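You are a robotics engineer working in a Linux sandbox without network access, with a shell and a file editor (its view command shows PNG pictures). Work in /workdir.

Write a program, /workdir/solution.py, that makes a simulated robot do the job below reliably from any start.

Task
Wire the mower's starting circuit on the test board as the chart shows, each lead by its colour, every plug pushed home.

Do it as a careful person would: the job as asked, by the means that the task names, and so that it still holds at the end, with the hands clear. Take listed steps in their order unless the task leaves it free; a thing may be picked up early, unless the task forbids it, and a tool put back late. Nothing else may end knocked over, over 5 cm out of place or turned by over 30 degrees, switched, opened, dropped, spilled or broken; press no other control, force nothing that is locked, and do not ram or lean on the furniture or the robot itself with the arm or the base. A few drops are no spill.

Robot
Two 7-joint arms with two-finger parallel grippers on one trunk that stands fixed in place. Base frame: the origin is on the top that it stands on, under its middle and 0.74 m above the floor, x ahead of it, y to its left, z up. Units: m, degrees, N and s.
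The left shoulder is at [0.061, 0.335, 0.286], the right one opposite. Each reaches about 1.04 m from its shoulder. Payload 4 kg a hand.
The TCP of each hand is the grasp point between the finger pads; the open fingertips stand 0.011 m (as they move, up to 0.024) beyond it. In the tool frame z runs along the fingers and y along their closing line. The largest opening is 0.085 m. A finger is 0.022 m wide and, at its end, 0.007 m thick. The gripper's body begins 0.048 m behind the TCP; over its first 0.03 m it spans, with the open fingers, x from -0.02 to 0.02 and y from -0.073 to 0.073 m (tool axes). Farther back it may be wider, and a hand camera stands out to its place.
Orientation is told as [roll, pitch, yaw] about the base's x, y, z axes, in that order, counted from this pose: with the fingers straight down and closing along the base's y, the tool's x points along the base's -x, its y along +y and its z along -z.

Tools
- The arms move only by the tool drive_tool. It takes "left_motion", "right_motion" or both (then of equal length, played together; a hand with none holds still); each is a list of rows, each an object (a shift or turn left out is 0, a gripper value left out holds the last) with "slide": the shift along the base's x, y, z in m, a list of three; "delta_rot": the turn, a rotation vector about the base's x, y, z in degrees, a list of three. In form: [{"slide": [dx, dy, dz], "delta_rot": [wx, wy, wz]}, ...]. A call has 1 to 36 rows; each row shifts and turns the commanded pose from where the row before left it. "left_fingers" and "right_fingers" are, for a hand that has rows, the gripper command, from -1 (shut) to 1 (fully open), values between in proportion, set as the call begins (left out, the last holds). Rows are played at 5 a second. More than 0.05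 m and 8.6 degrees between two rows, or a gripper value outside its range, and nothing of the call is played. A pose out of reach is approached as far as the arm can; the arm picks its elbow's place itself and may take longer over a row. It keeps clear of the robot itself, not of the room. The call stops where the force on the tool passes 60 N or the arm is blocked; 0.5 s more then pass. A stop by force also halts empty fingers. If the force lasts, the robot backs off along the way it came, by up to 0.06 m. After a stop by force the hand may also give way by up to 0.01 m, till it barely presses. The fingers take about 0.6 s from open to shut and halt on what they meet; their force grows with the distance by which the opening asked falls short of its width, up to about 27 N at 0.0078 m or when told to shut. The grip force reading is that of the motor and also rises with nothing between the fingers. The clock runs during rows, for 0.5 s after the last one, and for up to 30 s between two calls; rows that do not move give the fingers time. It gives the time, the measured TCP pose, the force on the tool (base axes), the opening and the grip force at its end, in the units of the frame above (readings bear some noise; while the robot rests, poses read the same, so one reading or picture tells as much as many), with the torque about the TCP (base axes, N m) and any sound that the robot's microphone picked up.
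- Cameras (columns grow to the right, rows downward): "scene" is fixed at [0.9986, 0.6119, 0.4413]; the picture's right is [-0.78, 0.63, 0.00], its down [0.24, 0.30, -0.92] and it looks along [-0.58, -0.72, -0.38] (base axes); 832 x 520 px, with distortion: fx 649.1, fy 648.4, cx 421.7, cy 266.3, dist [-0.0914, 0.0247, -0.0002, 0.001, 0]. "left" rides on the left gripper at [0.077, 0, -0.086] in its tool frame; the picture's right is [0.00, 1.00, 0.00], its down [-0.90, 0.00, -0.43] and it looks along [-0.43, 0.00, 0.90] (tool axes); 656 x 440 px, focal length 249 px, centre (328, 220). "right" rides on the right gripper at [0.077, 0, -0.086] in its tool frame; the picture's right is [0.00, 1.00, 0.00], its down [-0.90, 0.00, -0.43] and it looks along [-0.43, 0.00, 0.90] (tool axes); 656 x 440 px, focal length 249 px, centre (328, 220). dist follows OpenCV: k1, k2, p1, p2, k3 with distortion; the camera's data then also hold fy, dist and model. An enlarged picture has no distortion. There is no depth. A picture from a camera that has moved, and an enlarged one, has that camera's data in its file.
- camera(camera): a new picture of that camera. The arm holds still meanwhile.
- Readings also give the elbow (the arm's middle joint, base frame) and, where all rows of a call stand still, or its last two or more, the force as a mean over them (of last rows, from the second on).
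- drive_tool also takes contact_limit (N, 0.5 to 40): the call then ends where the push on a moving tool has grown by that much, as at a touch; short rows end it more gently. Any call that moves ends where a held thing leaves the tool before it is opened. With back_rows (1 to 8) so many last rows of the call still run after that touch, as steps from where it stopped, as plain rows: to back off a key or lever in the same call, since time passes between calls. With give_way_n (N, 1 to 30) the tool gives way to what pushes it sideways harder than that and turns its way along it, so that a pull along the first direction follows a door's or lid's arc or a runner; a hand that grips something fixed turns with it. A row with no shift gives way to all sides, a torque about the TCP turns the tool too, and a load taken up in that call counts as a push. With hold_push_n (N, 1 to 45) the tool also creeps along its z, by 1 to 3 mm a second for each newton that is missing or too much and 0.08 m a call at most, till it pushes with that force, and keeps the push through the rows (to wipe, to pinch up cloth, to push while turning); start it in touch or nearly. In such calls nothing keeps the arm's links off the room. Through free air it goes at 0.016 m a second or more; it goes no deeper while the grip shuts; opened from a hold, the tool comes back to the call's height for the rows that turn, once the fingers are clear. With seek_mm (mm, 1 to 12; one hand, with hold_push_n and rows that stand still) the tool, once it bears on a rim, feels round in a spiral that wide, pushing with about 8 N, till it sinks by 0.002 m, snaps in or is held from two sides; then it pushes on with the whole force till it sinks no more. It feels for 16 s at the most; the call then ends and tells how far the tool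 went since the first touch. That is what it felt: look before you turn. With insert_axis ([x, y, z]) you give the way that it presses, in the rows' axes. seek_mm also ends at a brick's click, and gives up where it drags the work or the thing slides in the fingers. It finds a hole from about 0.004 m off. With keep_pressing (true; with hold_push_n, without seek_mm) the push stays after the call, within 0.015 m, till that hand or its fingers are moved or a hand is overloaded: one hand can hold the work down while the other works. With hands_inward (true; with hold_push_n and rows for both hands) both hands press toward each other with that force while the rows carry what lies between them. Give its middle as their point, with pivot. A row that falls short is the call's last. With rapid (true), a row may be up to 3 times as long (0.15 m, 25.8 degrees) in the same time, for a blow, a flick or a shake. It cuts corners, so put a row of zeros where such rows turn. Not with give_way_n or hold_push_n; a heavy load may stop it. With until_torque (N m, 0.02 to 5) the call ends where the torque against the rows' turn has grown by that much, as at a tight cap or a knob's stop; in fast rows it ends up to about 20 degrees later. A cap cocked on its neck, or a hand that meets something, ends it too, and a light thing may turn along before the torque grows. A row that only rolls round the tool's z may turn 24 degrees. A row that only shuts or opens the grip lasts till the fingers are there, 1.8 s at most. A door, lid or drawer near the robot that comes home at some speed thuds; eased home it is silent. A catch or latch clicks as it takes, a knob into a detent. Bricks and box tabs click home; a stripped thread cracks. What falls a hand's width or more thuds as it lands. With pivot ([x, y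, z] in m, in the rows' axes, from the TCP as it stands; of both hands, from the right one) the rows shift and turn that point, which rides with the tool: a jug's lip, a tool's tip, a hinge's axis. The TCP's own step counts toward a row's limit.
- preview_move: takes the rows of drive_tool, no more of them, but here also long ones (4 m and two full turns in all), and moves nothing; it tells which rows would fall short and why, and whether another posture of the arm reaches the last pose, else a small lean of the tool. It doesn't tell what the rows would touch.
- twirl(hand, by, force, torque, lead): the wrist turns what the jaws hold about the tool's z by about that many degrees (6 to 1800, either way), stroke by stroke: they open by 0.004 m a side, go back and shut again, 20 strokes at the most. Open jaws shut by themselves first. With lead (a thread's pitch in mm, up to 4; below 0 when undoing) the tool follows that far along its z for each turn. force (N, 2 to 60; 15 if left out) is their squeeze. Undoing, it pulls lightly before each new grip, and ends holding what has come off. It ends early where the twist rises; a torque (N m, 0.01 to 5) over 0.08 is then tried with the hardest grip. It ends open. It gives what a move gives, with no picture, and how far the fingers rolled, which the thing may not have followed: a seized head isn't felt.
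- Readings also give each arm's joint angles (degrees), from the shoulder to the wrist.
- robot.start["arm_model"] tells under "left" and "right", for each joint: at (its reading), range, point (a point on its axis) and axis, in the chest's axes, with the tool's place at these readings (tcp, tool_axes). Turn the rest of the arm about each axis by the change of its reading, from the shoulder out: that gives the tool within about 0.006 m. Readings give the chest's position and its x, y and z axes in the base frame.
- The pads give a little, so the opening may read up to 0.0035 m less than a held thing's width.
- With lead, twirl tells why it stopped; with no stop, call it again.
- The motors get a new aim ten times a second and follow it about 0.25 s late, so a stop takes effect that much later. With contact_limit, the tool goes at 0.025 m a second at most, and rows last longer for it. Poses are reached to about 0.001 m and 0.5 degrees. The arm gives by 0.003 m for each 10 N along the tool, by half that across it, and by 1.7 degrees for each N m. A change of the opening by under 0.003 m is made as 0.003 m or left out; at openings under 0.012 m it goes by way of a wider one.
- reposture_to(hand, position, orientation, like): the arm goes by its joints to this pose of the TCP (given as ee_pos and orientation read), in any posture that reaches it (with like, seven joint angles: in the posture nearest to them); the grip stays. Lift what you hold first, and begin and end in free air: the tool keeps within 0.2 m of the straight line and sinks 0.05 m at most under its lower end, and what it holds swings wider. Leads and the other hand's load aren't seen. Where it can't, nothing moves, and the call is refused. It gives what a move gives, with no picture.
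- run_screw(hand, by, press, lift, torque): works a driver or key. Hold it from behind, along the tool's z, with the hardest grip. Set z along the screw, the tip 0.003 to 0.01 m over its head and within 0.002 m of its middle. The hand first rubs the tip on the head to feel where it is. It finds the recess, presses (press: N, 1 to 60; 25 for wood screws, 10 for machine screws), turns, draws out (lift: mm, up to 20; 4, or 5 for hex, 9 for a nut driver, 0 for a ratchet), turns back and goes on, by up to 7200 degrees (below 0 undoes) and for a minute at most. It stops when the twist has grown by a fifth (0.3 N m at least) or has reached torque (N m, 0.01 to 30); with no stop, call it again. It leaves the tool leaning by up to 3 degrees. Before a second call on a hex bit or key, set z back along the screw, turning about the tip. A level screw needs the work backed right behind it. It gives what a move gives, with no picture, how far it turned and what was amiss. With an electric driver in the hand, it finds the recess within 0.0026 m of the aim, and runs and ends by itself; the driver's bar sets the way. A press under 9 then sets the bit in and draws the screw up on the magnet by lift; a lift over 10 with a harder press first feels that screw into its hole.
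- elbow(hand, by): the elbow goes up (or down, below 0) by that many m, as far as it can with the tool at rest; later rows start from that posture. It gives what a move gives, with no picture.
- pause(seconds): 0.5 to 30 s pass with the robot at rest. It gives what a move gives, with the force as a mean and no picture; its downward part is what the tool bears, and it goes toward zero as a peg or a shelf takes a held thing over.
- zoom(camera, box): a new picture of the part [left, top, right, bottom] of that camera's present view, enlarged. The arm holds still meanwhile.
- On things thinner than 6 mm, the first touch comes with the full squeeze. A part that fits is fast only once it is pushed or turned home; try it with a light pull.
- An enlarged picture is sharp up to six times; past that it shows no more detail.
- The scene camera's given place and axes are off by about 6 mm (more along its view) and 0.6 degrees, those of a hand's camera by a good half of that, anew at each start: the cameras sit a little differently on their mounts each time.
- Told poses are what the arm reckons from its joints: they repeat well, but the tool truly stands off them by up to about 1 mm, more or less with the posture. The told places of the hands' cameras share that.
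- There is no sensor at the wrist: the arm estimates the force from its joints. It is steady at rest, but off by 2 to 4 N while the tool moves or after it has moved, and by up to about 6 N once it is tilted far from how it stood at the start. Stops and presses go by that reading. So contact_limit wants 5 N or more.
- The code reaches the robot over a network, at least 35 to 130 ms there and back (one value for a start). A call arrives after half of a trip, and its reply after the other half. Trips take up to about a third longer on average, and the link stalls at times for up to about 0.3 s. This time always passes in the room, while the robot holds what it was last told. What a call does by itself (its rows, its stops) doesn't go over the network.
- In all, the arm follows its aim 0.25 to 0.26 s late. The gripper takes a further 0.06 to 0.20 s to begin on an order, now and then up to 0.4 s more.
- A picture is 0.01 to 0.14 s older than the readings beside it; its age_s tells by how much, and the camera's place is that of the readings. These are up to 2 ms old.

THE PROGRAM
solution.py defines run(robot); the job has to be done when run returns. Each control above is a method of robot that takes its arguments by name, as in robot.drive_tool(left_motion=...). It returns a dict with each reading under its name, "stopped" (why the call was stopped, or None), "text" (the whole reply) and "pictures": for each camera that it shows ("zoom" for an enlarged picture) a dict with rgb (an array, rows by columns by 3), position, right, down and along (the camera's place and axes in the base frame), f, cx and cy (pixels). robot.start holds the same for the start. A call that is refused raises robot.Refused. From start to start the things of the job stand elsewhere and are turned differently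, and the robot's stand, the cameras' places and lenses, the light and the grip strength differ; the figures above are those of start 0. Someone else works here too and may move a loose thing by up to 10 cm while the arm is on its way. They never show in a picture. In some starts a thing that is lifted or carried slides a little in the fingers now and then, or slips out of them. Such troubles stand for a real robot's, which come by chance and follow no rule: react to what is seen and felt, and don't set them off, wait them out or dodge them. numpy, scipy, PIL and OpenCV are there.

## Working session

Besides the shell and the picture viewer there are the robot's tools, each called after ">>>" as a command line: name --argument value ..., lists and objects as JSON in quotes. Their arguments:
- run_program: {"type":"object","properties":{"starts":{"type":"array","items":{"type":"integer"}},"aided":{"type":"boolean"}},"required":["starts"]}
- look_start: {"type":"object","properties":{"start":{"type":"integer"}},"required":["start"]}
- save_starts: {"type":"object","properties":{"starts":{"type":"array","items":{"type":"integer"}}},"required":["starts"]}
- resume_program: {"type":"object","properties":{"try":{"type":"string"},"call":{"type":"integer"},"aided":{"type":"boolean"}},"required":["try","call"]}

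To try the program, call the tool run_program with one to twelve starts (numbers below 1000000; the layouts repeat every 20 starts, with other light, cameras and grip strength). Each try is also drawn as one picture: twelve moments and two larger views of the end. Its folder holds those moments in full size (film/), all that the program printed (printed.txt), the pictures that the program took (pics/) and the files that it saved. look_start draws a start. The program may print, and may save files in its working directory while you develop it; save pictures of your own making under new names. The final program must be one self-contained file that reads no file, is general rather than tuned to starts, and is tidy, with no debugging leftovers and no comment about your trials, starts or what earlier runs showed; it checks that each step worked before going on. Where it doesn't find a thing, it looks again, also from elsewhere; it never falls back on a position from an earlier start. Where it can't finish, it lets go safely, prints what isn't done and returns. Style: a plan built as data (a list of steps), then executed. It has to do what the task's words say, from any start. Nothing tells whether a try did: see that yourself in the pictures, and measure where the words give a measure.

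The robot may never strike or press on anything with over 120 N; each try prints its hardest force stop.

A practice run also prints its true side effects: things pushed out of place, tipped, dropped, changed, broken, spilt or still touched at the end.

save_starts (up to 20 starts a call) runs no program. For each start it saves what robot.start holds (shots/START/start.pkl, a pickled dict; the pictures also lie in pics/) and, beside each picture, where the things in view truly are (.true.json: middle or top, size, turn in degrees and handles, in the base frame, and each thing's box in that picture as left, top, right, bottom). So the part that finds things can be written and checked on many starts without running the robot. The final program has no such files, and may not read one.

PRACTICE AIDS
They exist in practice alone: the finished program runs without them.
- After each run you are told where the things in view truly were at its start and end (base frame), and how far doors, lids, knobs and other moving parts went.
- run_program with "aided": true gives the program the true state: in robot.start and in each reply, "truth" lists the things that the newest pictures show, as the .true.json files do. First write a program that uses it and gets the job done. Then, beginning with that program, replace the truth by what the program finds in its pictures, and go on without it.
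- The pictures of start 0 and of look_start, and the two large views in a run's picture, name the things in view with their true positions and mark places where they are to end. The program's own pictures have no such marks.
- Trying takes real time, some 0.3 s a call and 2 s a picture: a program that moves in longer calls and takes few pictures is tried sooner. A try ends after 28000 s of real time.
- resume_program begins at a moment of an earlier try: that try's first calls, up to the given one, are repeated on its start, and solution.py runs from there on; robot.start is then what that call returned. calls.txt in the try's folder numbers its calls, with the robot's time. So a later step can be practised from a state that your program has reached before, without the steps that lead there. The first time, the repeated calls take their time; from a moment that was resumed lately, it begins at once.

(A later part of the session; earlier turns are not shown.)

```bash
cd /workdir; cat src/e_plan.py
```

```text
# ---------------------------------------------------------------------------------------------
# Planning how to handle a plug. A state is eight numbers: the held plug's middle, its yaw, its
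# pitch (pin down) and the grip: the hand's lean over the cord; its roll, which is 0 with the camera
# toward the pin and pi with the camera toward the cord; and how far it is set back from the pin.
# A way is a row of states.
# ---------------------------------------------------------------------------------------------

UPRIGHT_GRIPS = np.r_[grid([41, 48], [0], [0]), grid([15, 23, 30, 37], [180], [0]),  # these reach a socket
                      [(15, 180, 7), (23, 180, 4.5), (30, 180, 3.5)]] * [DEG, DEG, 0.001]
LYING_GRIPS = np.r_[UPRIGHT_GRIPS, DEG * grid([-25, 0, 25], [0], [0]), DEG * grid([-40, -20, 0], [180], [0])]
PRESSING_GRIPS = DEG * np.r_[grid([20, 30, 45, 60], [180], [0]), grid([45, 60], [0], [0])]
PROUD = 0.007  # how high a plug stands in its socket before it is pushed home
HOVER = 0.012  # the pin's height over a socket while the camera lines it up
GRIPPED = 3  # a move's first states lead up to the plug; at this one it is gripped, at the next one lifted
Move = namedtuple("Move", "cost hand states joints")
NO_MOVE = Move(np.inf, None, None, None)


def plug_frames(states):
    return spin(2, states[..., 3]) @ spin(1, states[..., 4])


def tool_poses(states):
    """The tool's positions and rotations. The pads' lowest corners reach just past the plug's axis."""
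    frame, lean = plug_frames(states), states[..., 5]
    rotation = frame @ spin(1, -lean) @ DOWNWARD @ spin(2, states[..., 6])
    ahead = np.sign(lean) * (0.009 - PAD_HALF * np.cos(lean)) - states[..., 7]
    height = PAD_HALF * np.abs(np.sin(lean)) + 0.001 - PLUG_RADIUS
    tip = states[..., :3] + ahead[..., None] * frame[..., 0] + height[..., None] * frame[..., 2]
    return tip - rotation @ FINGERTIP, rotation


def state_of(plug):
    return np.r_[plug.middle, bearing(plug.axis), -np.arcsin(plug.axis[2]), 0, 0, 0]


def upright(hole):
    return np.r_[hole + UP * PLUG_FACE, 0, np.pi / 2, 0, 0, 0]


def stands_up(state):
    return state[4] > 60 * DEG


def moved(states, by):
    return states + np.concatenate([by, np.zeros(np.shape(by)[:-1] + (5,))], -1)


def raised(states, height):
    return moved(states, height * UP)


def tail(states):
    """Where the cord can begin to bend."""
    return states[..., :3] - 0.05 * plug_frames(states)[..., 0]


def carry(starts, ends, hanging):
    """Ways from each start to each end, turning either way where the turn is wide. They pass at several heights;
    with hanging, up over the lead's own middle, so high that it hangs free and then comes to lie behind the plug.
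    Gives the ways and, for each, which start and end it joins."""
    rises = [0.0] if hanging else [0.01, 0.05, 0.1]
    pairs = grid(np.arange(len(starts)), np.arange(len(ends)), np.arange(len(rises)), [0, 1])
    first, last = starts[pairs[:, 0]], ends[pairs[:, 1]].copy()
    turn = wrap(last[:, 3] - first[:, 3])
    turn -= 2 * np.pi * np.sign(turn) * pairs[:, 3]
    last[:, 3] = first[:, 3] + turn
    t = np.linspace(0, 1, 10 if hanging else 8)
    ways = first[:, None] + t[:, None] * (last - first)[:, None]
    if hanging:
        share = np.array([0, 0, 0, 0.1, 0.5, 0.9, 1, 1, 1, 1])
        behind = sum(np.array(backs)[:, None] * plug_frames(states[:, None])[..., :2, 0] for states, backs in (
            (first, [0, 0.06, 0.1, 0.1, 0.05, 0, 0, 0, 0, 0]), (last, [0, 0, 0, 0, 0.07, 0.14, 0.14, 0.1, 0.04, 0])))
        ways[:, 1:-1, 2] = [0.2, 0.32, 0.44, 0.48, 0.44, 0.32, 0.22, 0.12]
    else:
        share, behind = np.clip(1.3 * t - 0.15, 0, 1), 0
        level = np.maximum(first[:, 2], last[:, 2]) + np.take(rises, pairs[:, 2])
        ways[:, 1:-1, 2] = level[:, None]
        ways[:, 1, 2] = np.minimum(level, first[:, 2] + 0.09)
    ways[..., :2] = first[:, None, :2] + share[:, None] * (last - first)[:, None, :2] - behind
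    kept = (pairs[:, 3] == 0) | ((np.abs(turn) > np.pi) & (np.abs(turn) < 240 * DEG))
    return ways[kept], pairs[kept, 0], pairs[kept, 1]


def best_move(moves):
    return min([NO_MOVE, *moves], key=lambda move: move.cost)


class Planner:
    """Plans the moves of one plug of a lead, given the state of its other plug, if that is known.
    whim is how much chance has a say, so that a move that failed isn't simply made again."""

    def __init__(self, rig, table, colour, length, partner, whim):
        self.rig, self.room, self.table, self.colour = rig, rig.room, table, colour
        self.length, self.partner, self.whim = length, partner, whim
        self.anchored = partner is not None and stands_up(partner)

    def chance(self, count):
        return self.rig.random.uniform(0, self.whim, count)

    def shortfall(self, states):
        """By how much the cord is too short to reach to these states without pulling."""
        if self.partner is None:
            return np.full(states.shape[:-1], -1.0)
        return np.linalg.norm(tail(states) - tail(self.partner), axis=-1) + 0.11 - self.length

    def trailing(self, state):
        """Where a plug that lies in this state may be expected once its partner is in its socket."""
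        away = (state - self.partner)[:3] * [1, 1, 0]
        reach = np.sqrt((self.length - 0.085) ** 2 - (self.partner[2] + 0.04) ** 2) - 0.03
        middle = self.partner[:2] + unit(away)[:2] * min(np.linalg.norm(away), reach)
        return np.r_[middle, PLUG_RADIUS, bearing(2 * unit(away) + heading(state[3])), 0, 0, 0, 0]

    def rate(self, hand, ways, cost=0.0, start=None):
        """The ways' costs with the hand's, the arm's and the cord's share, and the joint angles along them."""
        shortfall = self.shortfall(ways).max(1)
        cost = cost + (2 * crowding(0.02 - shortfall, 0.05) if self.anchored else 8 * np.maximum(shortfall, 0))
        position, rotation = tool_poses(ways)
        feasible = np.isfinite(cost)
        nearness = self.room.hand_cost(hand, position[feasible], rotation[feasible], hand_balls(OPEN))
        cost[feasible] += nearness.max(1) + nearness.mean(1)
        return self.rig.rate(hand, position, rotation, cost, start, 0.03)

    def pick(self, hand, ways, costs):
        """The best of these ways, which have these costs so far, as a move."""
        costs, joints = self.rate(hand, ways, costs, self.rig.joints(hand))
        return Move(costs.min(), hand, ways[costs.argmin()], joints[costs.argmin()])

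    def approach(self, states):
        """Ways up to a plug: to one that stands, along the fingers; to one that lies, by two places that give
        the camera a clear sight of it, then over it and down."""
        if stands_up(states[0]):
            back = np.array([0.06, 0.055, 0.03, 0])[:, None] * tool_poses(states)[1][:, None, :, 2]
            return moved(states[:, None], np.outer([0.06, 0.01, 0, 0], UP) - back)
        aside = heading(states[:, 3] + np.pi / 2)
        aside *= 0.035 * np.sign((aside[:, :2] * (states[:, :2] - self.room.board[:2])).sum(1))[:, None]
        over = moved(states, 0.065 * UP - 0.0175 * (1 + np.cos(states[:, 6:7])) * heading(states[:, 3]))
        return np.stack([moved(over, aside), over, raised(states, 0.04), states], 1)

    def carry_cost(self, ways):
        """The cost of twisting the cord and of passing close over the board."""
        inner = ways[:, 1:-1]
        ends = inner[..., None, :3] + np.outer([0, PLUG_TIP], [1, 0, 0]) @ transposed(plug_frames(inner))
        clearance = self.room.low_things(ends).min((1, 2)) - PLUG_RADIUS
        return 0.15 * (ways[:, -1, 3] - ways[:, 0, 3]) ** 2 + 2 * crowding(clearance - 0.005, 0.03)

    def grips(self, hand, state, grips, count, seating=False):
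        """The best few states of the hand at the plug in this state, their own costs and their whole costs.
        With seating, the hand brings the plug there; else it comes to take it."""
        turns = np.arange(24) * 15 * DEG if stands_up(state) else span(14 * DEG, 7 * DEG)
        turn = np.tile(turns, len(grips))
        states = np.c_[state[:5] + np.outer(turn, np.eye(5)[3]), np.repeat(grips, len(turns), 0)]
        costs = self.chance(len(states)) + 0.6 * (states[:, 7] > 0)
        if not stands_up(state):
            costs += 8 * turn ** 2 + 0.3 * np.abs(states[:, 5])
        elif self.partner is not None:  # the cord should leave away from the hand
            costs += 0.8 * np.maximum(np.cos(turn - bearing(self.partner[:3] - state[:3])) + 0.2, 0) ** 2
        ways = np.stack([raised(states, 0.05), states], 1) if seating else self.approach(states)
        totals = self.rate(hand, ways, costs)[0]
        best = cheapest(totals, count)
        return states[best], costs[best], totals[best]

    def seats(self, hand, socket, grip, count):
        return self.grips(hand, raised(upright(self.room.socket(socket)), PROUD), [grip], count, seating=True)

    def best_way(self, hand, starts, ends, drop, cost=0.0, hanging=False):
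        """The best move that takes the plug at one of the starts and brings it down by drop to one of the ends."""
        (starts, start_costs), (ends, end_costs) = starts[:2], ends[:2]
        if not len(starts) or not len(ends):
            return NO_MOVE
        ways, first, last = carry(raised(starts, 0.04), raised(ends, drop), hanging)
        costs = cost + start_costs[first] + end_costs[last] + self.carry_cost(ways)
        ways = np.concatenate([self.approach(starts[first]), ways, raised(ways[:, -1:], -drop)], 1)
        return self.pick(hand, ways, costs)

    def to_socket(self, state, socket):
        """The best move of the plug from this state straight into the socket."""
        moves, drop = [], PLUG_TIP - PLUG_FACE - PROUD + HOVER + 0.015
        for hand in HANDS:
            for grip in UPRIGHT_GRIPS:
                starts = self.grips(hand, state, [grip], 2)
                if len(starts[0]):
                    cost = 3 * (grip[0] - 30 * DEG) ** 2  # a level hand pushes poorly
                    moves.append(self.best_way(hand, starts, self.seats(hand, socket, grip, 10), drop, cost))
        return best_move(moves)

    def to_standing(self, socket, height=2 * PROUD, turn=0.0):
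        """The best move of an empty hand up to the plug in this socket, that high on it, and round it by turn."""
        moves = []
        for hand in HANDS:
            states, costs, _ = self.grips(hand, raised(upright(self.room.socket(socket)), height), PRESSING_GRIPS, 30)
            if len(states):
                ways = np.concatenate([self.approach(states), states[:, None] + turn * np.eye(8)[3]], 1)
                reach = np.linalg.norm(states[0, :3] - self.rig.arms[hand].shoulder)
                costs += 2 * (states[:, 5] - 55 * DEG) ** 2 + 10 * max(reach - 0.7, 0)  # a stretched arm pushes weakly
                moves.append(self.pick(hand, ways, costs))
        return best_move(moves)

    def ease(self, state, socket):
        """A quick guess at the cost of the best move from this state straight into the socket."""
        costs = [np.inf]
        for hand in HANDS:
            for grip in UPRIGHT_GRIPS:
                start, end = self.grips(hand, state, [grip], 1)[2], self.seats(hand, socket, grip, 1)[2]
                costs += list(start + end) if len(start) and len(end) else []
        return min(costs)

    def onward(self, spots, socket):
        """For each spot, the cost of going on from there into the socket, also if the plug turns a little."""
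        costs = np.full(len(spots), np.inf)
        for hand in HANDS:
            for grip in UPRIGHT_GRIPS:
                seat = self.seats(hand, socket, grip, 1)[2]
                if len(seat):
                    gripped = np.c_[spots[:, :5], np.tile(grip, (len(spots), 1))][:, None]
                    gripped = gripped + np.outer([-12 * DEG, 0, 12 * DEG], np.eye(8)[3])
                    costs = np.minimum(costs, self.rate(hand, gripped)[0] + seat)
        return costs

    def bare_spots(self, yaws):
        """States of the plug on bare table, with these yaws."""
        places = placed(self.room.board, grid(span(0.2, 0.02), span(0.6, 0.02), [PLUG_RADIUS]))
        places = places[self.table.free_round(places, self.colour) > 0.02]
        return np.c_[np.repeat(places, len(yaws), 0), np.tile(grid(yaws, [0], [0], [0], [0]), (len(places), 1))]

    def room_along(self, spots, distances):
        """How far the table is bare round the plug's line, at these distances ahead of it."""
        points = spots[:, None, :3] + np.array(distances)[:, None] * heading(spots[:, 3:4])
        return self.table.free_round(points, self.colour).min(1)

    def to_spot(self, state, socket):
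        """The best move of the plug to a spot, with its cord at ease, from where it can go into the socket."""
        spots = self.bare_spots(span(45 * DEG, 15 * DEG))
        costs = 2 * spots[:, 3] ** 2 + 2 * np.linalg.norm(spots[:, :3] - state[:3], axis=1)
        spots[:, 3] += bearing(spots[:, :3] - (state if self.partner is None else self.partner)[:3])
        costs += 2 * crowding(self.room_along(spots, [-0.04, -0.015, 0.015]) - 0.012, 0.035)
        shortfall = self.shortfall(spots)
        costs += 10 * np.abs(shortfall + 0.02)
        if self.anchored:
            costs += crowding(0.005 - shortfall, 0.01)
        else:  # a loose lead swings round with its plug, and mustn't swing off the table
            costs += 15 * crowding(self.table.inland(spots[:, :3]) - 0.04, 0.08)
        best = cheapest(costs, 1000)
        return self.lay(state, spots[best], costs[best] + self.onward(spots[best], socket))

    def lay_out(self, state, sockets):
        """The best move that lifts the whole lead by this plug and lays it out on bare table."""
        spots = self.bare_spots(np.arange(24) * 15 * DEG)
        costs = 6 * crowding(self.room_along(spots, np.linspace(-0.24, 0.03, 10)) - 0.01, 0.07)
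        best = cheapest(costs, 1500)
        spots, costs, onward = spots[best], costs[best], 8
        far_ends = spots[:, :3] - 0.18 * heading(spots[:, 3])
        for socket in sockets:
            distance = np.linalg.norm(far_ends - self.room.socket(socket), axis=1)
            onward = np.minimum(onward, 0.5 * self.onward(spots, socket) + 20 * np.maximum(distance - 0.22, 0))
        return self.lay(state, spots, costs + onward, hanging=True)

    def lay(self, state, spots, costs, hanging=False):
        """The best move of the plug from this state to one of the spots, which have these costs."""
        best, left, moves = [], costs + self.chance(len(costs)), []
        while len(best) < 40 and np.isfinite(left).any():  # the cheapest spots that differ from one another
            best.append(left.argmin())
            change = spots - spots[best[-1]]
            left[(np.linalg.norm(change[:, :2], axis=1) < 0.03) & (np.abs(wrap(change[:, 3])) < 25 * DEG)] = np.inf
        for hand in HANDS if best else ():
            starts = self.grips(hand, state, UPRIGHT_GRIPS if stands_up(state) else LYING_GRIPS, 8)
            for start, cost in zip(*starts[:2]):
                ends = np.c_[spots[best, :5], np.tile(start[5:], (len(best), 1))]
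                few = cheapest(self.rate(hand, ends[:, None], costs[best])[0], 8)
                moves.append(self.best_way(hand, (start[None], cost[None]), (ends[few], costs[best][few]), 0.04, 0, hanging))
        return best_move(moves)
```

```bash
cd /workdir; cat src/e_touch.py
```

```text
# ---------------------------------------------------------------------------------------------
# Handling a plug
# ---------------------------------------------------------------------------------------------

# Where the pin is tried, from where the hole is thought to be: away from the hand, and aside.
PECKS = 0.001 * np.array([(0, 0), (0, 0), (1.6, 0), (-1.6, 0), (0, 1.5), (0, -1.5), (3.2, 0), (-3.2, 0),
                          (1.8, 1.7), (-1.8, -1.7), (1.8, -1.7), (-1.8, 1.7), (4.8, 0), (-4.8, 0)])
CLEAR = 0.95  # the least score of a held plug that is believed however it sits
SHOULDER = PLUG_FACE + 0.013  # how high a plug's shoulder stands over its socket when it is home
NECK, BODY = 0.005, 0.0095  # the least openings of fingers that are shut on a plug's neck and on its body
GAUGE = 0.0085  # an opening that clears a plug's neck but not its body


class Grasp:
    """One hand's work on one plug, along a planned move."""

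    def __init__(self, rig, move, colour):
        self.rig, self.room, self.move, self.hand, self.colour = rig, rig.room, move, move.hand, colour
        self.held = None  # the plug in the tool's frame
        self.trail = []  # the joint angles by which it has been carried
        self.near = False  # whether the fingers may be round a plug
        self.weak = False  # whether the arm has given out in pushing

    def plug(self):
        position, rotation = self.rig.pose(self.hand)
        return Plug(self.held.score, position + rotation @ self.held.middle, rotation @ self.held.axis)

    def picture(self, plug, margin):
        return self.rig.picture(self.hand, plug_ends(plug), margin)

    def is_clear(self, pose):
        return np.isfinite(self.room.hand_cost(self.hand, *pose, hand_balls(OPEN)))

    # ---- taking it ----

    def reach(self):
        """Brings the open fingers round the plug, and gives the plug."""
        rig, states = self.rig, self.move.states
        rig.go(self.hand, self.move.joints[0])
        plug = Plug(0, states[GRIPPED, :3], plug_frames(states[GRIPPED])[:, 0])
        if stands_up(states[GRIPPED]):
            self.near = True
            rig.drive(self.hand, [tool_poses(state) for state in states[1:GRIPPED]])
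            if rig.drive(self.hand, [tool_poses(states[GRIPPED])], step=0.003, contact_limit=12)["stopped"]:
                raise Trouble("something is in the way to its plug")
            return plug
        plug, self.near = self.look_closely(plug), True
        return plug if self.descend(self.state_at(plug)) < 0.0025 else self.plough(plug)

    def look_closely(self, expected):
        """Measures the lying plug from two places close by."""
        views = [self.picture(expected, 0.025)]
        self.rig.drive(self.hand, [tool_poses(self.move.states[1])])
        views.append(self.picture(expected, 0.025))
        spotted = [plug for view in views for plug in spot_near(view, self.colour, self.room.board, expected.middle, 0.012, 1)
                   if plug.axis @ expected.axis > 0.85 and plug.score > 0.56]
        plugs = [fit_plug(views, self.colour, plug, spin(2, bearing(plug.axis)), (0.004, 0.0015, 0.003, 0.1, 0.12))
                 for plug in spotted + [expected]]
        plug = max(plugs, key=lambda plug: plug.score - 8 * np.linalg.norm(plug.middle - expected.middle))
        note("close", [round(float(p.score), 2) for p in spotted], round(plug.score, 2), 1000 * (plug.middle - expected.middle))
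        if plug.score < (0.22 if spotted else 0.5):
            raise Stuck("its plug isn't where it was seen")
        dev_compare(self, "lying", plug)
        if abs(state_of(plug)[4] - self.move.states[GRIPPED, 4]) > 7 * DEG:
            raise Askew(plug)
        return plug

    def state_at(self, plug):
        """The planned grip, fitted to the plug as it was measured."""
        planned, state = self.move.states[GRIPPED], state_of(plug)
        yaw = state[3] + np.clip(wrap(planned[3] - state[3]), -14 * DEG, 14 * DEG)
        return np.r_[state[:2], max(state[2], PLUG_RADIUS), yaw, state[4], planned[5:]]

    def descend(self, state):
        """Lowers the hand into this state, and tells how high above it the fingers were stopped."""
        self.rig.drive(self.hand, [tool_poses(raised(state, height)) for height in (0.025, 0.016)])
        self.rig.drive(self.hand, [tool_poses(state)], step=0.0015, contact_limit=7)
        gap = (self.rig.pose(self.hand)[0] - tool_poses(state)[0])[2]
        note("   gap mm", 1000 * gap)
        return gap

    def plough(self, plug):
        """Where something lies close beside the plug: sets the fingers down further along and pushes it aside."""
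        rig, hand, state = self.rig, self.hand, self.state_at(plug)
        for along in (0.028, 0.05, -0.04):
            landing = moved(state, along * heading(state[3]))
            if self.is_clear(tool_poses(landing)):
                rig.shift(hand, 0.015 * UP)
                if self.descend(landing) < 0.0025:
                    rig.drive(hand, [tool_poses(raised(state, 0.001))], step=0.002, contact_limit=10)
                    plug = fit_plug([self.picture(plug, 0.015)], self.colour, plug, plug_frames(state), (0.005, 0.002, 0.001, 0.1, 0.03))
                    dev_compare(self, "ploughed", plug)
                    rig.drive(hand, [tool_poses(self.state_at(plug))], step=0.002, contact_limit=7)
                    return plug
        rig.shift(hand, 0.015 * UP)
        if self.descend(state) > 0.005:
            raise Stuck("there is no room for the fingers beside its plug")
        return plug

    def take(self):
        """Goes to the plug, grips it and lifts it."""
        self.lift(self.reach())
        self.trail = [self.rig.joints(self.hand)]

    def lift(self, plug):
        """Shuts the fingers on this plug and raises it, out of its socket if it stands in one."""
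        rig, hand, pops = self.rig, self.hand, self.rig.sounds["pop"]
        rig.set_fingers(hand, 0.0)
        if rig.opening(hand) > 0.0135:  # a cord lies alongside: grip above it
            rig.set_fingers(hand, OPEN)
            rig.shift(hand, 0.0035 * UP)
            rig.set_fingers(hand, 0.0)
        if abs(rig.opening(hand) - 0.0118) > 0.0017:
            raise Stuck(f"the fingers shut to {rig.opening(hand):.4f} m, which isn't a plug alone")
        position, rotation = rig.pose(hand)
        in_plane = np.array([1, 0, 1])
        self.held = Plug(plug.score, (plug.middle - position) @ rotation * in_plane, unit(plug.axis @ rotation * in_plane))
        rig.shift(hand, UP * 0.04, step=0.005)
        if stands_up(state_of(plug)):
            rig.sounds["pop"] = pops
        self.measure()

    def check_hold(self):
        if self.rig.opening(self.hand) < 0.009:
            self.held = None
            raise Trouble("its plug slipped out of the fingers")

    def measure(self):
        """Makes sure of the plug in the fingers and measures how it sits there. Gives the picture."""
        self.check_hold()
        (position, rotation), expected = self.rig.pose(self.hand), self.plug()
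        view = self.picture(expected, 0.01)
        dev_compare(self, "prior", expected)
        plug = fit_held(view, self.colour, expected, rotation[:, 1])
        dev_compare(self, "held", plug)
        dev_average(self, view, expected, plug)
        if plug.score > (0.87 if plug.axis @ expected.axis > np.cos(4 * DEG) else CLEAR):
            self.held = Plug(plug.score, (plug.middle - position) @ rotation, plug.axis @ rotation)
        return view

    # ---- carrying it ----

    def carry(self):
        """Carries the plug along the move, short of its last state."""
        for joints in self.move.joints[GRIPPED + 2:-1]:
            self.rig.hop(self.hand, joints)
            self.trail.append(joints)
            self.check_hold()

    def pose_for(self, middle, axis):
        """The tool's pose, turned least from its present one, that puts the held plug there."""
        rotation = self.rig.pose(self.hand)[1]
        rotation = Rotation.align_vectors(axis, rotation @ self.held.axis)[0].as_matrix() @ rotation
        return middle - rotation @ self.held.middle, rotation

    def lower(self, state):
        """Lowers the plug, from just above, into this state or till it touches."""
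        position, rotation = tool_poses(state)
        self.rig.drive(self.hand, [(position + 0.015 * UP, rotation)])
        self.rig.drive(self.hand, [(position + 0.001 * UP, rotation)], step=0.0015, contact_limit=7)
        self.held = None

    def put_back(self):
        """Takes the plug back the way it came; where that fails, sets it down where it is."""
        try:
            self.rig.shift(self.hand, 0.02 * UP)
            for joints in self.trail[::-1]:
                self.rig.hop(self.hand, joints)
            self.lower(self.move.states[GRIPPED])
        except Trouble:
            self.rig.shift(self.hand, -UP * (self.plug().middle[2] - PLUG_RADIUS), step=0.005, contact_limit=7)

    def let_go(self, upset):
        """Puts back what the hand still holds, opens the fingers and draws them back. After an upset, or if the lead
        seems to have caught on them, it shakes them free."""
        rig, hand, pops = self.rig, self.hand, self.rig.sounds["pop"]
        if self.held is not None:
            self.put_back()
        if self.near:
            self.held, self.near = None, False
            rig.set_fingers(hand, OPEN)
            position, rotation = rig.pose(hand)
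            poses = [(position - back * rotation[:, 2] + 0.01 * UP, rotation) for back in (0.03, 0.05, 0.07)]
            poses = poses[:1] + [pose for pose in poses[1:] if self.is_clear(pose)]
            stopped = rig.drive(hand, poses + [(poses[-1][0] + 0.05 * UP, rotation)], step=0.005, contact_limit=7)["stopped"]
            if upset or stopped or rig.sounds["pop"] > pops:
                note("SHAKE", upset, stopped)
                rig.shake_off(hand)

    # ---- plugging it in ----

    def depth(self, hole):
        return (hole - plug_ends(self.plug())[1])[2]

    def level_axes(self):
        """The level directions away from the hand and aside."""
        rotation = self.rig.pose(self.hand)[1]
        return np.array([unit(rotation[:, 2] * [1, 1, 0]), rotation[:, 1]])

    def sight_hole(self, socket):
        """Holds the plug upright over the socket and measures it. Gives where the camera shows the hole,
        and whether it shows another lead's cord on the socket; a yellow one wouldn't show on brass."""
        hole = self.room.socket(socket)
        self.rig.drive(self.hand, [self.pose_for(hole + UP * (PLUG_TIP + HOVER), -UP)])
        self.measure()
        view = self.rig.picture(self.hand, hole, 0.015)
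        seen, score = find_socket(view, hole)
        colours = set(COLOURS) - {"black", self.colour, "yellow" if "solenoid" in socket else None}
        disc = hole + 0.002 * UP + np.linspace(0.002, 0.007, 6)[:, None, None] * heading(np.arange(24) * 15 * DEG)
        cord = max(np.percentile(cord_evidence(view, colour, disc, 0), 92) for colour in colours)
        note("socket", round(score, 2), 1000 * (seen - hole), "cord", cord)
        return seen if score > 0.3 else hole, cord > 0.25

    def sweep(self, hole):
        """Pushes a cord off the socket with the pin, which goes round it as widely as there is room."""
        rig, hand = self.rig, self.hand
        position, rotation = self.pose_for(hole + UP * (PLUG_TIP + 0.0015), -UP)
        balls = np.r_[hand_balls(OPEN), [[*self.held.middle + PLUG_FACE * self.held.axis, 0.01]]]
        places = position + heading(np.arange(13) * 30 * DEG)[:, None] * np.linspace(0, 0.03, 6)[:, None]
        clear = np.cumprod(np.isfinite(self.room.hand_cost(hand, places, rotation, balls)), 1)
        rig.drive(hand, [(position, rotation)], step=0.002, contact_limit=6)
        rig.drive(hand, [(way[count], rotation) for way, count in zip(places, clear[:, 1:].sum(1))], step=0.005, contact_limit=8)
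        note("swept", clear.sum(1))
        rig.shift(hand, HOVER * UP)

    def is_in(self, hole):
        """Whether the pin is in the hole: the arm tells so, and the plug hasn't merely given way in the fingers."""
        if self.depth(hole) < 0.0055:
            return False
        held, bare = self.held, find_socket(self.measure(), hole)[1] > 0.66
        note("   in?", not bare, 1000 * self.depth(hole), np.degrees(np.arccos(-self.plug().axis[2])))
        if bare or self.depth(hole) < 0.003 or -self.plug().axis[2] < np.cos(9 * DEG):
            return False
        self.held = held
        return True

    def press(self, force, travel):
        """Presses down with this force, giving way to side loads, till a plug snaps home or the hand has sunk by
        travel or sinks no more; then eases off. Tells whether it snapped."""
        rig, hand = self.rig, self.hand
        start, rest, snaps = rig.pose(hand)[0], rig.force(hand), rig.sounds["snap"]
        aim, sunk = start.copy(), []
        for _ in range(8):
            load, position = rig.force(hand) - rest, rig.pose(hand)[0]
            sunk.append(start[2] - position[2])
            note("      load", load, 1000 * (position - start), rig.opening(hand))
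            stalled = len(sunk) > 3 and sunk[-1] - sunk[-3] < 0.0004 and load[2] > 0.8 * force
            if rig.sounds["snap"] > snaps or sunk[-1] > travel or stalled:
                break
            give = np.clip((position[2] - aim[2] + 0.003) / (max(load[2], 0) + 3), 0.0003, 0.001)
            step = np.r_[0.0003 * np.clip(load[:2], -8, 8), -np.clip(give * (force - load[2]), 0, min(0.009, travel + 0.004))]
            aim += step
            if rig.nudge(hand, step):
                aim, self.weak = rig.pose(hand)[0], True
                break
        rig.nudge(hand, rig.pose(hand)[0] - aim)
        note("   pressed", force, "snap" if rig.sounds["snap"] > snaps else "-", rig.force(hand) - rest)
        return rig.sounds["snap"] > snaps

    def enter(self, socket, sweep):
        """Lines the plug up over the socket and feels for the hole till the pin is in. Gives where the hole is."""
        rig, hand, (hole, covered) = self.rig, self.hand, self.sight_hole(socket)
        for count, offset in enumerate(PECKS @ self.level_axes()):
            if count == (0 if sweep else 6) or covered:
                self.sweep(hole)
                hole, covered = self.sight_hole(socket)[0], False
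            rig.settle(hand, self.pose_for(hole + offset + UP * (PLUG_TIP + 0.003), -UP))
            rig.shift(hand, -UP * 0.012, step=0.0008, contact_limit=7)
            note("peck", 1000 * offset, "depth", 1000 * self.depth(hole))
            if 0 < self.depth(hole) < 0.006:
                self.press(10, 0.007 - self.depth(hole))
            if self.is_in(hole):
                return np.r_[(self.plug().middle + hole)[:2] / 2, self.room.socket(socket)[2]]
            self.check_hold()
            rig.shift(hand, UP * (0.005 + max(self.depth(hole), 0)), step=0.004)
            self.measure()
            if count >= 4 and self.held.score < CLEAR:  # the plug may have turned in the fingers unseen
                break
        raise Trouble(f"the hole of {socket} wasn't found")

    def push_in(self, hole):
        """Pushes the held plug on, if there is room for the hand, and leaves it to its socket. Tells whether it snapped."""
        (position, rotation), left = self.rig.pose(self.hand), PLUG_TIP - PLUG_FACE - self.depth(hole)
        self.held = None
        room = self.room.hand_cost(self.hand, position - left * UP, rotation, hand_balls(2 * PLUG_RADIUS))
        return bool(np.isfinite(room)) and self.press(22, left + 0.002)

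    def pinch(self, hole, height, opening):
        """Closes the fingers on the plug in the hole, down to this height over where its shoulder is when it is home.
        Gives the width of what they feel."""
        rig, hand, rotation = self.rig, self.hand, self.rig.pose(self.hand)[1]
        corner = FINGERTIP - [PAD_HALF * np.sign(rotation[2, 0]), 0, 0]
        place = hole + UP * (SHOULDER + height + 0.0036 * rotation[2, 2])  # the pads end short of the fingertips
        rig.set_fingers(hand, OPEN)
        rig.settle(hand, (place + 0.0025 * self.level_axes()[0] - rotation @ corner, rotation))
        force = rig.set_fingers(hand, opening)[f"{hand}_finger_force"]
        note("   pinch", rig.opening(hand), force)
        return rig.opening(hand) if force > 4 else 0.0

    def feels_plug(self, hole):
        return self.pinch(hole, -0.005, GAUGE) > BODY

    def gauge(self, hole):
        """Feels, just over where its shoulder should be, how the plug stands in the hole: "home" or "proud"."""
        return "proud" if self.pinch(hole, 0.0012, GAUGE) > BODY else "home"

    def push_home(self, hole, snapped):
        """Pushes the plug that stands in the hole by its neck, till it has snapped and feels home.
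        Tells how it stands: "home", "proud" or "gone"."""
        outcome = self.gauge(hole) if snapped else "proud"
        for force in (32, 42):
            if outcome == "proud" and not self.weak:
                if self.pinch(hole, 0.0075, 0.0) < NECK:
                    return self.gauge(hole) if self.feels_plug(hole) else "gone"
                if self.press(force, 0.009) or snapped:
                    return self.gauge(hole)
        return outcome

    def twist(self, strokes):
        """Turns the standing plug stroke by stroke, each as far as the move says."""
        for opening, state in strokes * [(0.0, self.move.states[-1]), (OPEN, self.move.states[GRIPPED])]:
            self.rig.set_fingers(self.hand, opening)
            self.rig.drive(self.hand, [tool_poses(state)], contact_limit=12)
            note("twist", self.rig.opening(self.hand), self.rig.force(self.hand))

    def pull_out(self, hole, pose):
        """Grips the plug in the hole again, with the tool in this pose, and lifts it out."""
        self.rig.set_fingers(self.hand, OPEN)
        self.rig.drive(self.hand, [pose], step=0.002, contact_limit=8)
        self.lift(Plug(0, hole + UP * (PLUG_FACE + 0.004), -UP))
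```

```bash
cd /workdir; cat src/a_model.py src/c_arm.py
```

```text
"""Wire the mower's starting circuit as its chart shows.

The leads lie flat and the sockets face up. A plug is therefore taken with the hand leaning over its
cord, stood upright by tipping the hand the other way, lined up by the hand's camera and pushed in
till it snaps. Where the arm can't lean like that, the plug is first laid down in a better place.
Lengths are in metres, angles in radians, unless a name says otherwise.
"""
import copy
from collections import Counter, namedtuple
from contextlib import contextmanager

import cv2
import numpy as np
from scipy.ndimage import distance_transform_edt, map_coordinates
from scipy.optimize import least_squares
from scipy.spatial.transform import Rotation

DEG = np.pi / 180
UP = np.array([0.0, 0.0, 1.0])
HANDS = ("left", "right")

# ---------------------------------------------------------------------------------------------
# The things. Board frame: origin under the plate's middle, x to its front, y toward the solenoid.
# ---------------------------------------------------------------------------------------------

BOARD_BOXES = [  # least corner, greatest corner, material
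    ((-0.105, -0.210, 0.000), (0.105, 0.210, 0.012), "wood"),
    ((-0.080, -0.193, 0.012), (-0.009, -0.079, 0.098), "dark"),
    ((-0.077, 0.030, 0.012), (-0.025, 0.168, 0.072), "brass"),
    ((0.031, -0.193, 0.012), (0.085, -0.067, 0.052), "grey"),
    ((0.031, -0.016, 0.012), (0.085, 0.072, 0.052), "dark"),
    ((0.028, 0.072, 0.012), (0.088, 0.174, 0.074), "dark"),
    ((0.040, 0.174, 0.024), (0.076, 0.196, 0.061), "dark"),
]
SOCKETS = {
    "battery -": (-0.0521, -0.1698, 0.098), "battery +": (-0.0521, -0.1018, 0.098),
    "solenoid COIL": (-0.0567, 0.053, 0.072), "solenoid IN": (-0.0567, 0.099, 0.072),
    "solenoid OUT": (-0.0567, 0.145, 0.072),
    "switch LIGHTS": (0.0528, -0.1309, 0.052), "switch START": (0.0528, -0.0889, 0.052),
    "motor -": (0.053, 0.0059, 0.052), "motor +": (0.053, 0.0519, 0.052),
}
RING_RADIUS, BUSHING_RADIUS = 0.0073, 0.003  # round each socket's hole
LABEL_OFFSET = (0.023, 0.0, 0.00025)  # from a socket to the middle of its white label
LABEL_HALF = (0.0071, 0.0181)

# The chart is a leaning panel; places on it are (across from its middle, up from its foot).
CHART_HALF_WIDTH, CHART_HEIGHT, CHART_DEPTH, CHART_SLOPE = 0.21, 0.30, 0.193, 62 * DEG
CHART_TERMINALS = {
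    "battery -": (-0.1595, 0.174), "battery +": (-0.0885, 0.174),
    "solenoid COIL": (0.072, 0.180), "solenoid IN": (0.120, 0.180), "solenoid OUT": (0.168, 0.180),
    "switch LIGHTS": (-0.120, 0.087), "switch START": (-0.076, 0.087),
    "motor -": (0.0235, 0.087), "motor +": (0.072, 0.087),
}
CHART_FRAMES = [(-0.184, 0.157, -0.0645, 0.240), (0.047, 0.163, 0.193, 0.246),
                (-0.186, 0.019, -0.055, 0.104), (0.001, 0.019, 0.095, 0.104)]
CHART_TEXTS = [(-0.185, 0.278, 0.185, 0.292), (-0.177, 0.219, -0.072, 0.234), (0.057, 0.224, 0.183, 0.241),
               (0.054, 0.196, 0.186, 0.208), (-0.180, 0.025, -0.062, 0.039), (0.006, 0.029, 0.088, 0.036),
               (-0.139, 0.060, -0.058, 0.068), (-0.172, 0.200, -0.146, 0.205), (0.011, 0.068, 0.037, 0.073)]

COLOURS = ("yellow", "red", "blue", "black")  # in this order the fewest leads get in the hand's way
PLUG_RADIUS, PLUG_FACE, PLUG_TIP = 0.006, 0.015, 0.029  # its face and its pin's tip, from its middle
OPEN, WIDE = 0.022, 0.085  # the fingers' opening for taking a plug, and their widest
LEAD_SPARE = 0.19  # a lead is this much longer than the way between its sockets


class Trouble(Exception):
    """A step didn't work out; the message says how."""


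class Stuck(Trouble):
    """A plug can't be found, or can't be handled where it is."""


class Snagged(Trouble):
    """Something has stopped an arm."""


class Askew(Trouble):
    """Seen from close by, a plug doesn't lie as the move to it supposes."""

    def __init__(self, plug):
        super().__init__("its plug lies askew")
        self.plug = plug


# ---------------------------------------------------------------------------------------------
# Geometry
# ---------------------------------------------------------------------------------------------

def unit(v):
    return v / (np.linalg.norm(v, axis=-1, keepdims=True) + 1e-12)


def wrap(angle):
    return (angle + np.pi) % (2 * np.pi) - np.pi


def heading(angle):
    return np.stack([np.cos(angle), np.sin(angle), np.zeros_like(angle)], -1)


def bearing(v):
    return np.arctan2(v[..., 1], v[..., 0])


def spin(axis, angle):
    """Rotation matrices about the coordinate axis 0, 1 or 2."""
    angle = np.asarray(angle, float)
    i, j = (axis + 1) % 3, (axis + 2) % 3
    m = np.zeros(angle.shape + (3, 3))
    m[..., axis, axis] = 1
    m[..., i, i] = m[..., j, j] = np.cos(angle)
    m[..., j, i] = np.sin(angle)
    m[..., i, j] = -np.sin(angle)
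    return m


def turned(rotation, v):
    return (rotation @ np.asarray(v, float)[..., None])[..., 0]


def transposed(rotation):
    return np.swapaxes(rotation, -1, -2)


def grid(*axes):
    """Every combination of the values, a row each."""
    return np.stack(np.meshgrid(*axes, indexing="ij"), -1).reshape(-1, len(axes))


def span(half, step):
    n = int(round(half / step))
    return np.arange(-n, n + 1) * step


def placed(pose, points):
    """Points of a thing that stands at pose (x, y, yaw), in the base frame; poses may be many."""
    pose = np.asarray(pose, float)
    shift = np.concatenate([pose[..., :2], np.zeros_like(pose[..., :1])], -1)
    moved = np.asarray(points, float) @ transposed(spin(2, pose[..., 2]))
    return moved + (shift[..., None, :] if pose.ndim > 1 else shift)


def relative(pose, points):
    return (points - [pose[0], pose[1], 0]) @ spin(2, pose[2])


def box_distance(points, low, high):
    outside = np.maximum(np.subtract(low, points), np.subtract(points, high))
    return np.linalg.norm(np.maximum(outside, 0), axis=-1) + np.minimum(outside.max(-1), 0)


def segment_distance(points, a, b):
    t = np.clip((points - a) @ (b - a) / ((b - a) @ (b - a) + 1e-12), 0, 1)
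    return np.linalg.norm(points - a - t[..., None] * (b - a), axis=-1)


def hidden_by_board(board, eye, points):
    """Which of the points the board's parts hide from the eye."""
    eye, points = relative(board, eye), relative(board, points)
    way = points - eye
    way = np.where(np.abs(way) < 1e-9, 1e-9, way)
    hidden = np.zeros(points.shape[:-1], bool)
    for low, high, _ in BOARD_BOXES:
        a, b = (low - eye) / way, (high - eye) / way
        enter, leave = np.minimum(a, b).max(-1), np.maximum(a, b).min(-1)
        hidden |= (enter < leave) & (enter < 0.995) & (leave > 0)
    return hidden


def on_chart(across, up):
    """Places on the chart's panel in the chart's frame (origin at the middle of its foot, x to its front)."""
    across, up = np.broadcast_arrays(across, up)
    return np.stack([-up * np.cos(CHART_SLOPE), across, up * np.sin(CHART_SLOPE)], -1)


# ---------------------------------------------------------------------------------------------
# The arms and the room they move in
# ---------------------------------------------------------------------------------------------

SWIVELS = span(75 * DEG, 15 * DEG)  # the elbow's places round the line from shoulder to wrist
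JOINT_WEIGHTS = np.array([1.0, 1.0, 0.7, 1.0, 0.5, 0.7, 0.3])
REST = np.radians([70, 15, 0, 70, 0, 95, 0])  # high up and out to the arm's own side
FINGERTIP, PAD_HALF = np.array([0.0, 0.0, 0.024]), 0.011
DOWNWARD = np.diag([1.0, -1.0, -1.0])  # the tool's axes with the fingers down and the camera toward x


def hand_balls(opening):
    """Balls that fill the hand, as rows of x, y, z and radius in the tool's frame."""
    gap = opening / 2
    paired = [(0.007, gap + 0.004, 0.019, 0.005), (-0.007, gap + 0.004, 0.019, 0.005),
              (0, gap + 0.003, 0.003, 0.012), (0, gap + 0.004, -0.012, 0.013), (0, gap + 0.016, -0.032, 0.019),
              (0, 0.049, -0.058, 0.02), (0, 0.051, -0.08, 0.02), (0, 0.02, -0.07, 0.025), (0, 0.02, -0.095, 0.027),
              (0.057, 0.03, -0.158, 0.026)]
    single = [(-0.043, 0, -0.095, 0.02), (-0.043, 0, -0.115, 0.02), (0.05, 0, -0.11, 0.02), (0.081, 0, -0.102, 0.023),
              (0.057, 0, -0.158, 0.026), (0, 0, -0.125, 0.044), (0, 0, -0.16, 0.048), (0, 0, -0.21, 0.052),
              (0, 0, -0.26, 0.052), (0, 0, -0.31, 0.056)]
    return np.concatenate([paired, np.multiply(paired, [1, -1, 1, 1]), single])


def carried(position, rotation, points):
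    """Points of the tool's frame in the base frame, for one or many poses of the tool."""
    return position[..., None, :] + points @ transposed(rotation)


def crowding(clearance, wanted):
    """The cost of having less clearance than wanted; none at all is ruled out."""
    return np.where(clearance < 0, np.inf, (np.maximum(wanted - clearance, 0) / wanted) ** 2)


def cheapest(costs, count):
    """The indices of the few least costs that are finite."""
    order = np.argsort(costs)[:count]
    return order[np.isfinite(costs[order])]


class Arm:
    """An arm's joints, from the robot's own model."""

    def __init__(self, start, hand):
        model, chest, middle = start["arm_model"][hand], np.array(start["chest axes"]), start["chest position"]
        self.at, self.limits = np.radians(model["at"]), np.radians(model["range"]).T
        self.limits[0, 3] = 12 * DEG  # an arm stretched further can't be steered
        self.pivots, self.axes = model["point"] @ chest + middle, unit(model["axis"] @ chest)
        self.tcp, self.tool = model["tcp"] @ chest + middle, (model["tool_axes"] @ chest).T
        tcp, _, pivots, axes = self.forward(np.zeros(7))
        self.signs = np.sign(axes.sum(1))
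        self.shoulder = np.r_[pivots[0, :2], pivots[1, 2]]
        self.upper, self.fore, self.wrist = np.diff(np.r_[pivots[1::2, 2], tcp[2]])
        self.offsets = np.diff(pivots[[0, 2, 4], 1])
        self.rest = REST * self.signs * [np.sign(self.shoulder[1]), 1, 1, 1, 1, 1, 1]

    def forward(self, joints):
        """The tool's position and rotation and the joints' pivots and axes at these joint angles."""
        rotation, shift, pivots, axes = np.eye(3), np.zeros(joints.shape[:-1] + (3,)), [], []
        for i in range(7):
            pivots.append(rotation @ self.pivots[i] + shift)
            axes.append(rotation @ self.axes[i] + 0 * shift)
            turn = Rotation.from_rotvec(np.reshape(joints[..., i] - self.at[i], (-1, 1)) * self.axes[i])
            rotation = rotation @ turn.as_matrix().reshape(joints.shape[:-1] + (3, 3))
            shift = pivots[-1] - rotation @ self.pivots[i]
        return rotation @ self.tcp + shift, rotation @ self.tool, np.stack(pivots, -2), np.stack(axes, -2)

    def postures(self, position, rotation):
        """For each tool pose, the joint angles, elbow and wrist for every swivel and both flips of the wrist."""
        aim = way = (position - self.wrist * rotation[..., 2] - self.shoulder)[..., None, :]
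        for _ in range(3):
            reach = np.linalg.norm(way, axis=-1, keepdims=True)
            along = way / reach
            above = unit(UP - along * along[..., 2:])
            outward = np.cos(SWIVELS)[:, None] * above + np.sin(SWIVELS)[:, None] * np.cross(along, above)
            cosine = np.clip((self.upper ** 2 + reach ** 2 - self.fore ** 2) / (2 * self.upper * reach), -1, 1)
            upper = cosine * along + np.sqrt(1 - cosine ** 2) * outward
            side = np.where((upper * aim)[..., :2].sum(-1) < 0, -1, 1)
            angles = [bearing(upper * side[..., None]), side * np.arccos(np.clip(upper[..., 2], -1, 1))]
            first = spin(2, angles[0]) @ spin(1, angles[1])
            fore = turned(transposed(first), unit(way - self.upper * upper))
            angles += [bearing(fore), np.arccos(fore[..., 2])]
            second = first @ spin(2, angles[2]) @ spin(1, angles[3])
            way = aim - self.offsets[0] * first[..., 1] - self.offsets[1] * second[..., 1]
        rest = transposed(second) @ (rotation * [-1, -1, 1])[..., None, :, :]
        angles += [bearing(rest[..., 2]), np.arccos(np.clip(rest[..., 2, 2], -1, 1)),
                   np.arctan2(rest[..., 2, 1], -rest[..., 2, 0])]
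        joints = np.stack(angles, -1)
        flipped = wrap(joints * [1, 1, 1, 1, 1, -1, 1] + [0, 0, 0, 0, np.pi, 0, np.pi])
        joints = np.concatenate([joints, flipped], -2) * self.signs
        return joints, self.shoulder + self.upper * upper, self.shoulder + aim

    def strain(self, joints):
        """The cost of joint angles near their limits."""
        margin = np.minimum(joints - self.limits[0], self.limits[1] - joints)
        return crowding(margin - 3 * DEG, 15 * DEG).sum(-1)

    def capsules(self, joints):
        """The arm above its shoulder as capsules: one end, the other, radius."""
        tcp, _, pivots, _ = self.forward(joints)
        return [(pivots[1], pivots[3], 0.06), (pivots[3], pivots[5], 0.06), (pivots[5], tcp, 0.1)]


class Room:
    """What the arms have to keep clear of."""

    def __init__(self, arms):
        self.board = self.chart = None
        self.plugged = set()  # the sockets that hold a plug
        self.posts = [(arm.shoulder * [1, 1, 0], arm.shoulder, 0.05) for arm in arms.values()]
        self.posts += [(np.zeros(3), np.array([-0.2, 0, 1.0]), 0.035), (np.zeros(3), np.array([0.04, 0, 0.08]), 0.05)]
        self.arms = {hand: arm.capsules(arm.rest) for hand, arm in arms.items()}

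    def socket(self, name):
        return placed(self.board, SOCKETS[name])

    def tall_things(self, points, hand, own_base=True):
        """The distance from the robot's other parts, from the chart and from the unseen room behind the robot."""
        posts = [post for name, post in zip(HANDS + (None, None), self.posts) if own_base or name != hand]
        posts += self.arms[other(hand)]
        distance = np.min([segment_distance(points, a, b) - radius for a, b, radius in posts], 0)
        distance = np.minimum(distance, box_distance(points, (-9, -9, -9), (-0.07, 9, 0.27)))
        if self.chart is not None:
            local = relative(self.chart, points)
            top = CHART_HEIGHT * np.sin(CHART_SLOPE)
            body = box_distance(local, (-CHART_DEPTH, -CHART_HALF_WIDTH, -9), (0, CHART_HALF_WIDTH, top))
            face = local[..., 0] * np.sin(CHART_SLOPE) + local[..., 2] * np.cos(CHART_SLOPE)
            distance = np.minimum(distance, np.maximum(body, face) - 0.005)
        return distance

    def in_sight(self, view, hand, points):
        """Which of the points the picture shows with neither the board, the chart nor the robot before them."""
        seen = view.shows(points)
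        shown = points[seen]
        sights = shown + np.array([0, 0.04, 0.1, 0.2, 0.35, 0.5, 0.65])[:, None, None] * (view.eye - shown)
        seen[seen] = ~hidden_by_board(self.board, view.eye, shown) & (self.tall_things(sights, hand) > 0).all(0)
        return seen

    def low_things(self, points):
        """The distance from the board and the plugs in it, with the rise of their cords."""
        distance = np.full(points.shape[:-1], 0.05)
        if self.board is not None:
            local = relative(self.board, points)
            near = (np.abs(local) < [0.2, 0.3, 0.26]).all(-1)
            local = local[near]
            distances = [box_distance(local, low, high) for low, high, _ in BOARD_BOXES]
            for name in self.plugged:
                foot = np.array(SOCKETS[name])
                distances.append(segment_distance(local, foot, foot + UP * 0.055) - 0.007)
            distance[near] = np.minimum(np.min(distances, 0), 0.05)
        return distance

    def hand_cost(self, hand, position, rotation, balls, wanted=0.015):
        """The cost of the hand's nearness to things, at each of the tool's poses."""
        centres, radii = carried(position, rotation, balls[:, :3]), balls[:, 3]
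        low = np.minimum(self.low_things(centres), np.where(radii > 0.015, centres[..., 2], 1)) - radii
        low = np.where(low + radii < 0.05, low, 1)
        tall = self.tall_things(centres, hand) - radii
        return crowding(low.min(-1), wanted) + crowding(tall.min(-1), 0.04)

    def link_cost(self, hand, shoulder, elbow, wrist):
        """The cost of the upper arm's and the forearm's nearness to things."""
        points = [shoulder + t * (elbow - shoulder) for t in (0.6, 1.0)]
        points += [elbow + t * (wrist - elbow) for t in (0.25, 0.5, 0.75)]
        points = np.stack(points, -2)
        clearance = np.minimum(self.tall_things(points, hand, own_base=False), points[..., 2] - 0.15)
        return crowding(clearance.min(-1) - 0.055, 0.05)


def other(hand):
    return HANDS[1 - HANDS.index(hand)]
```

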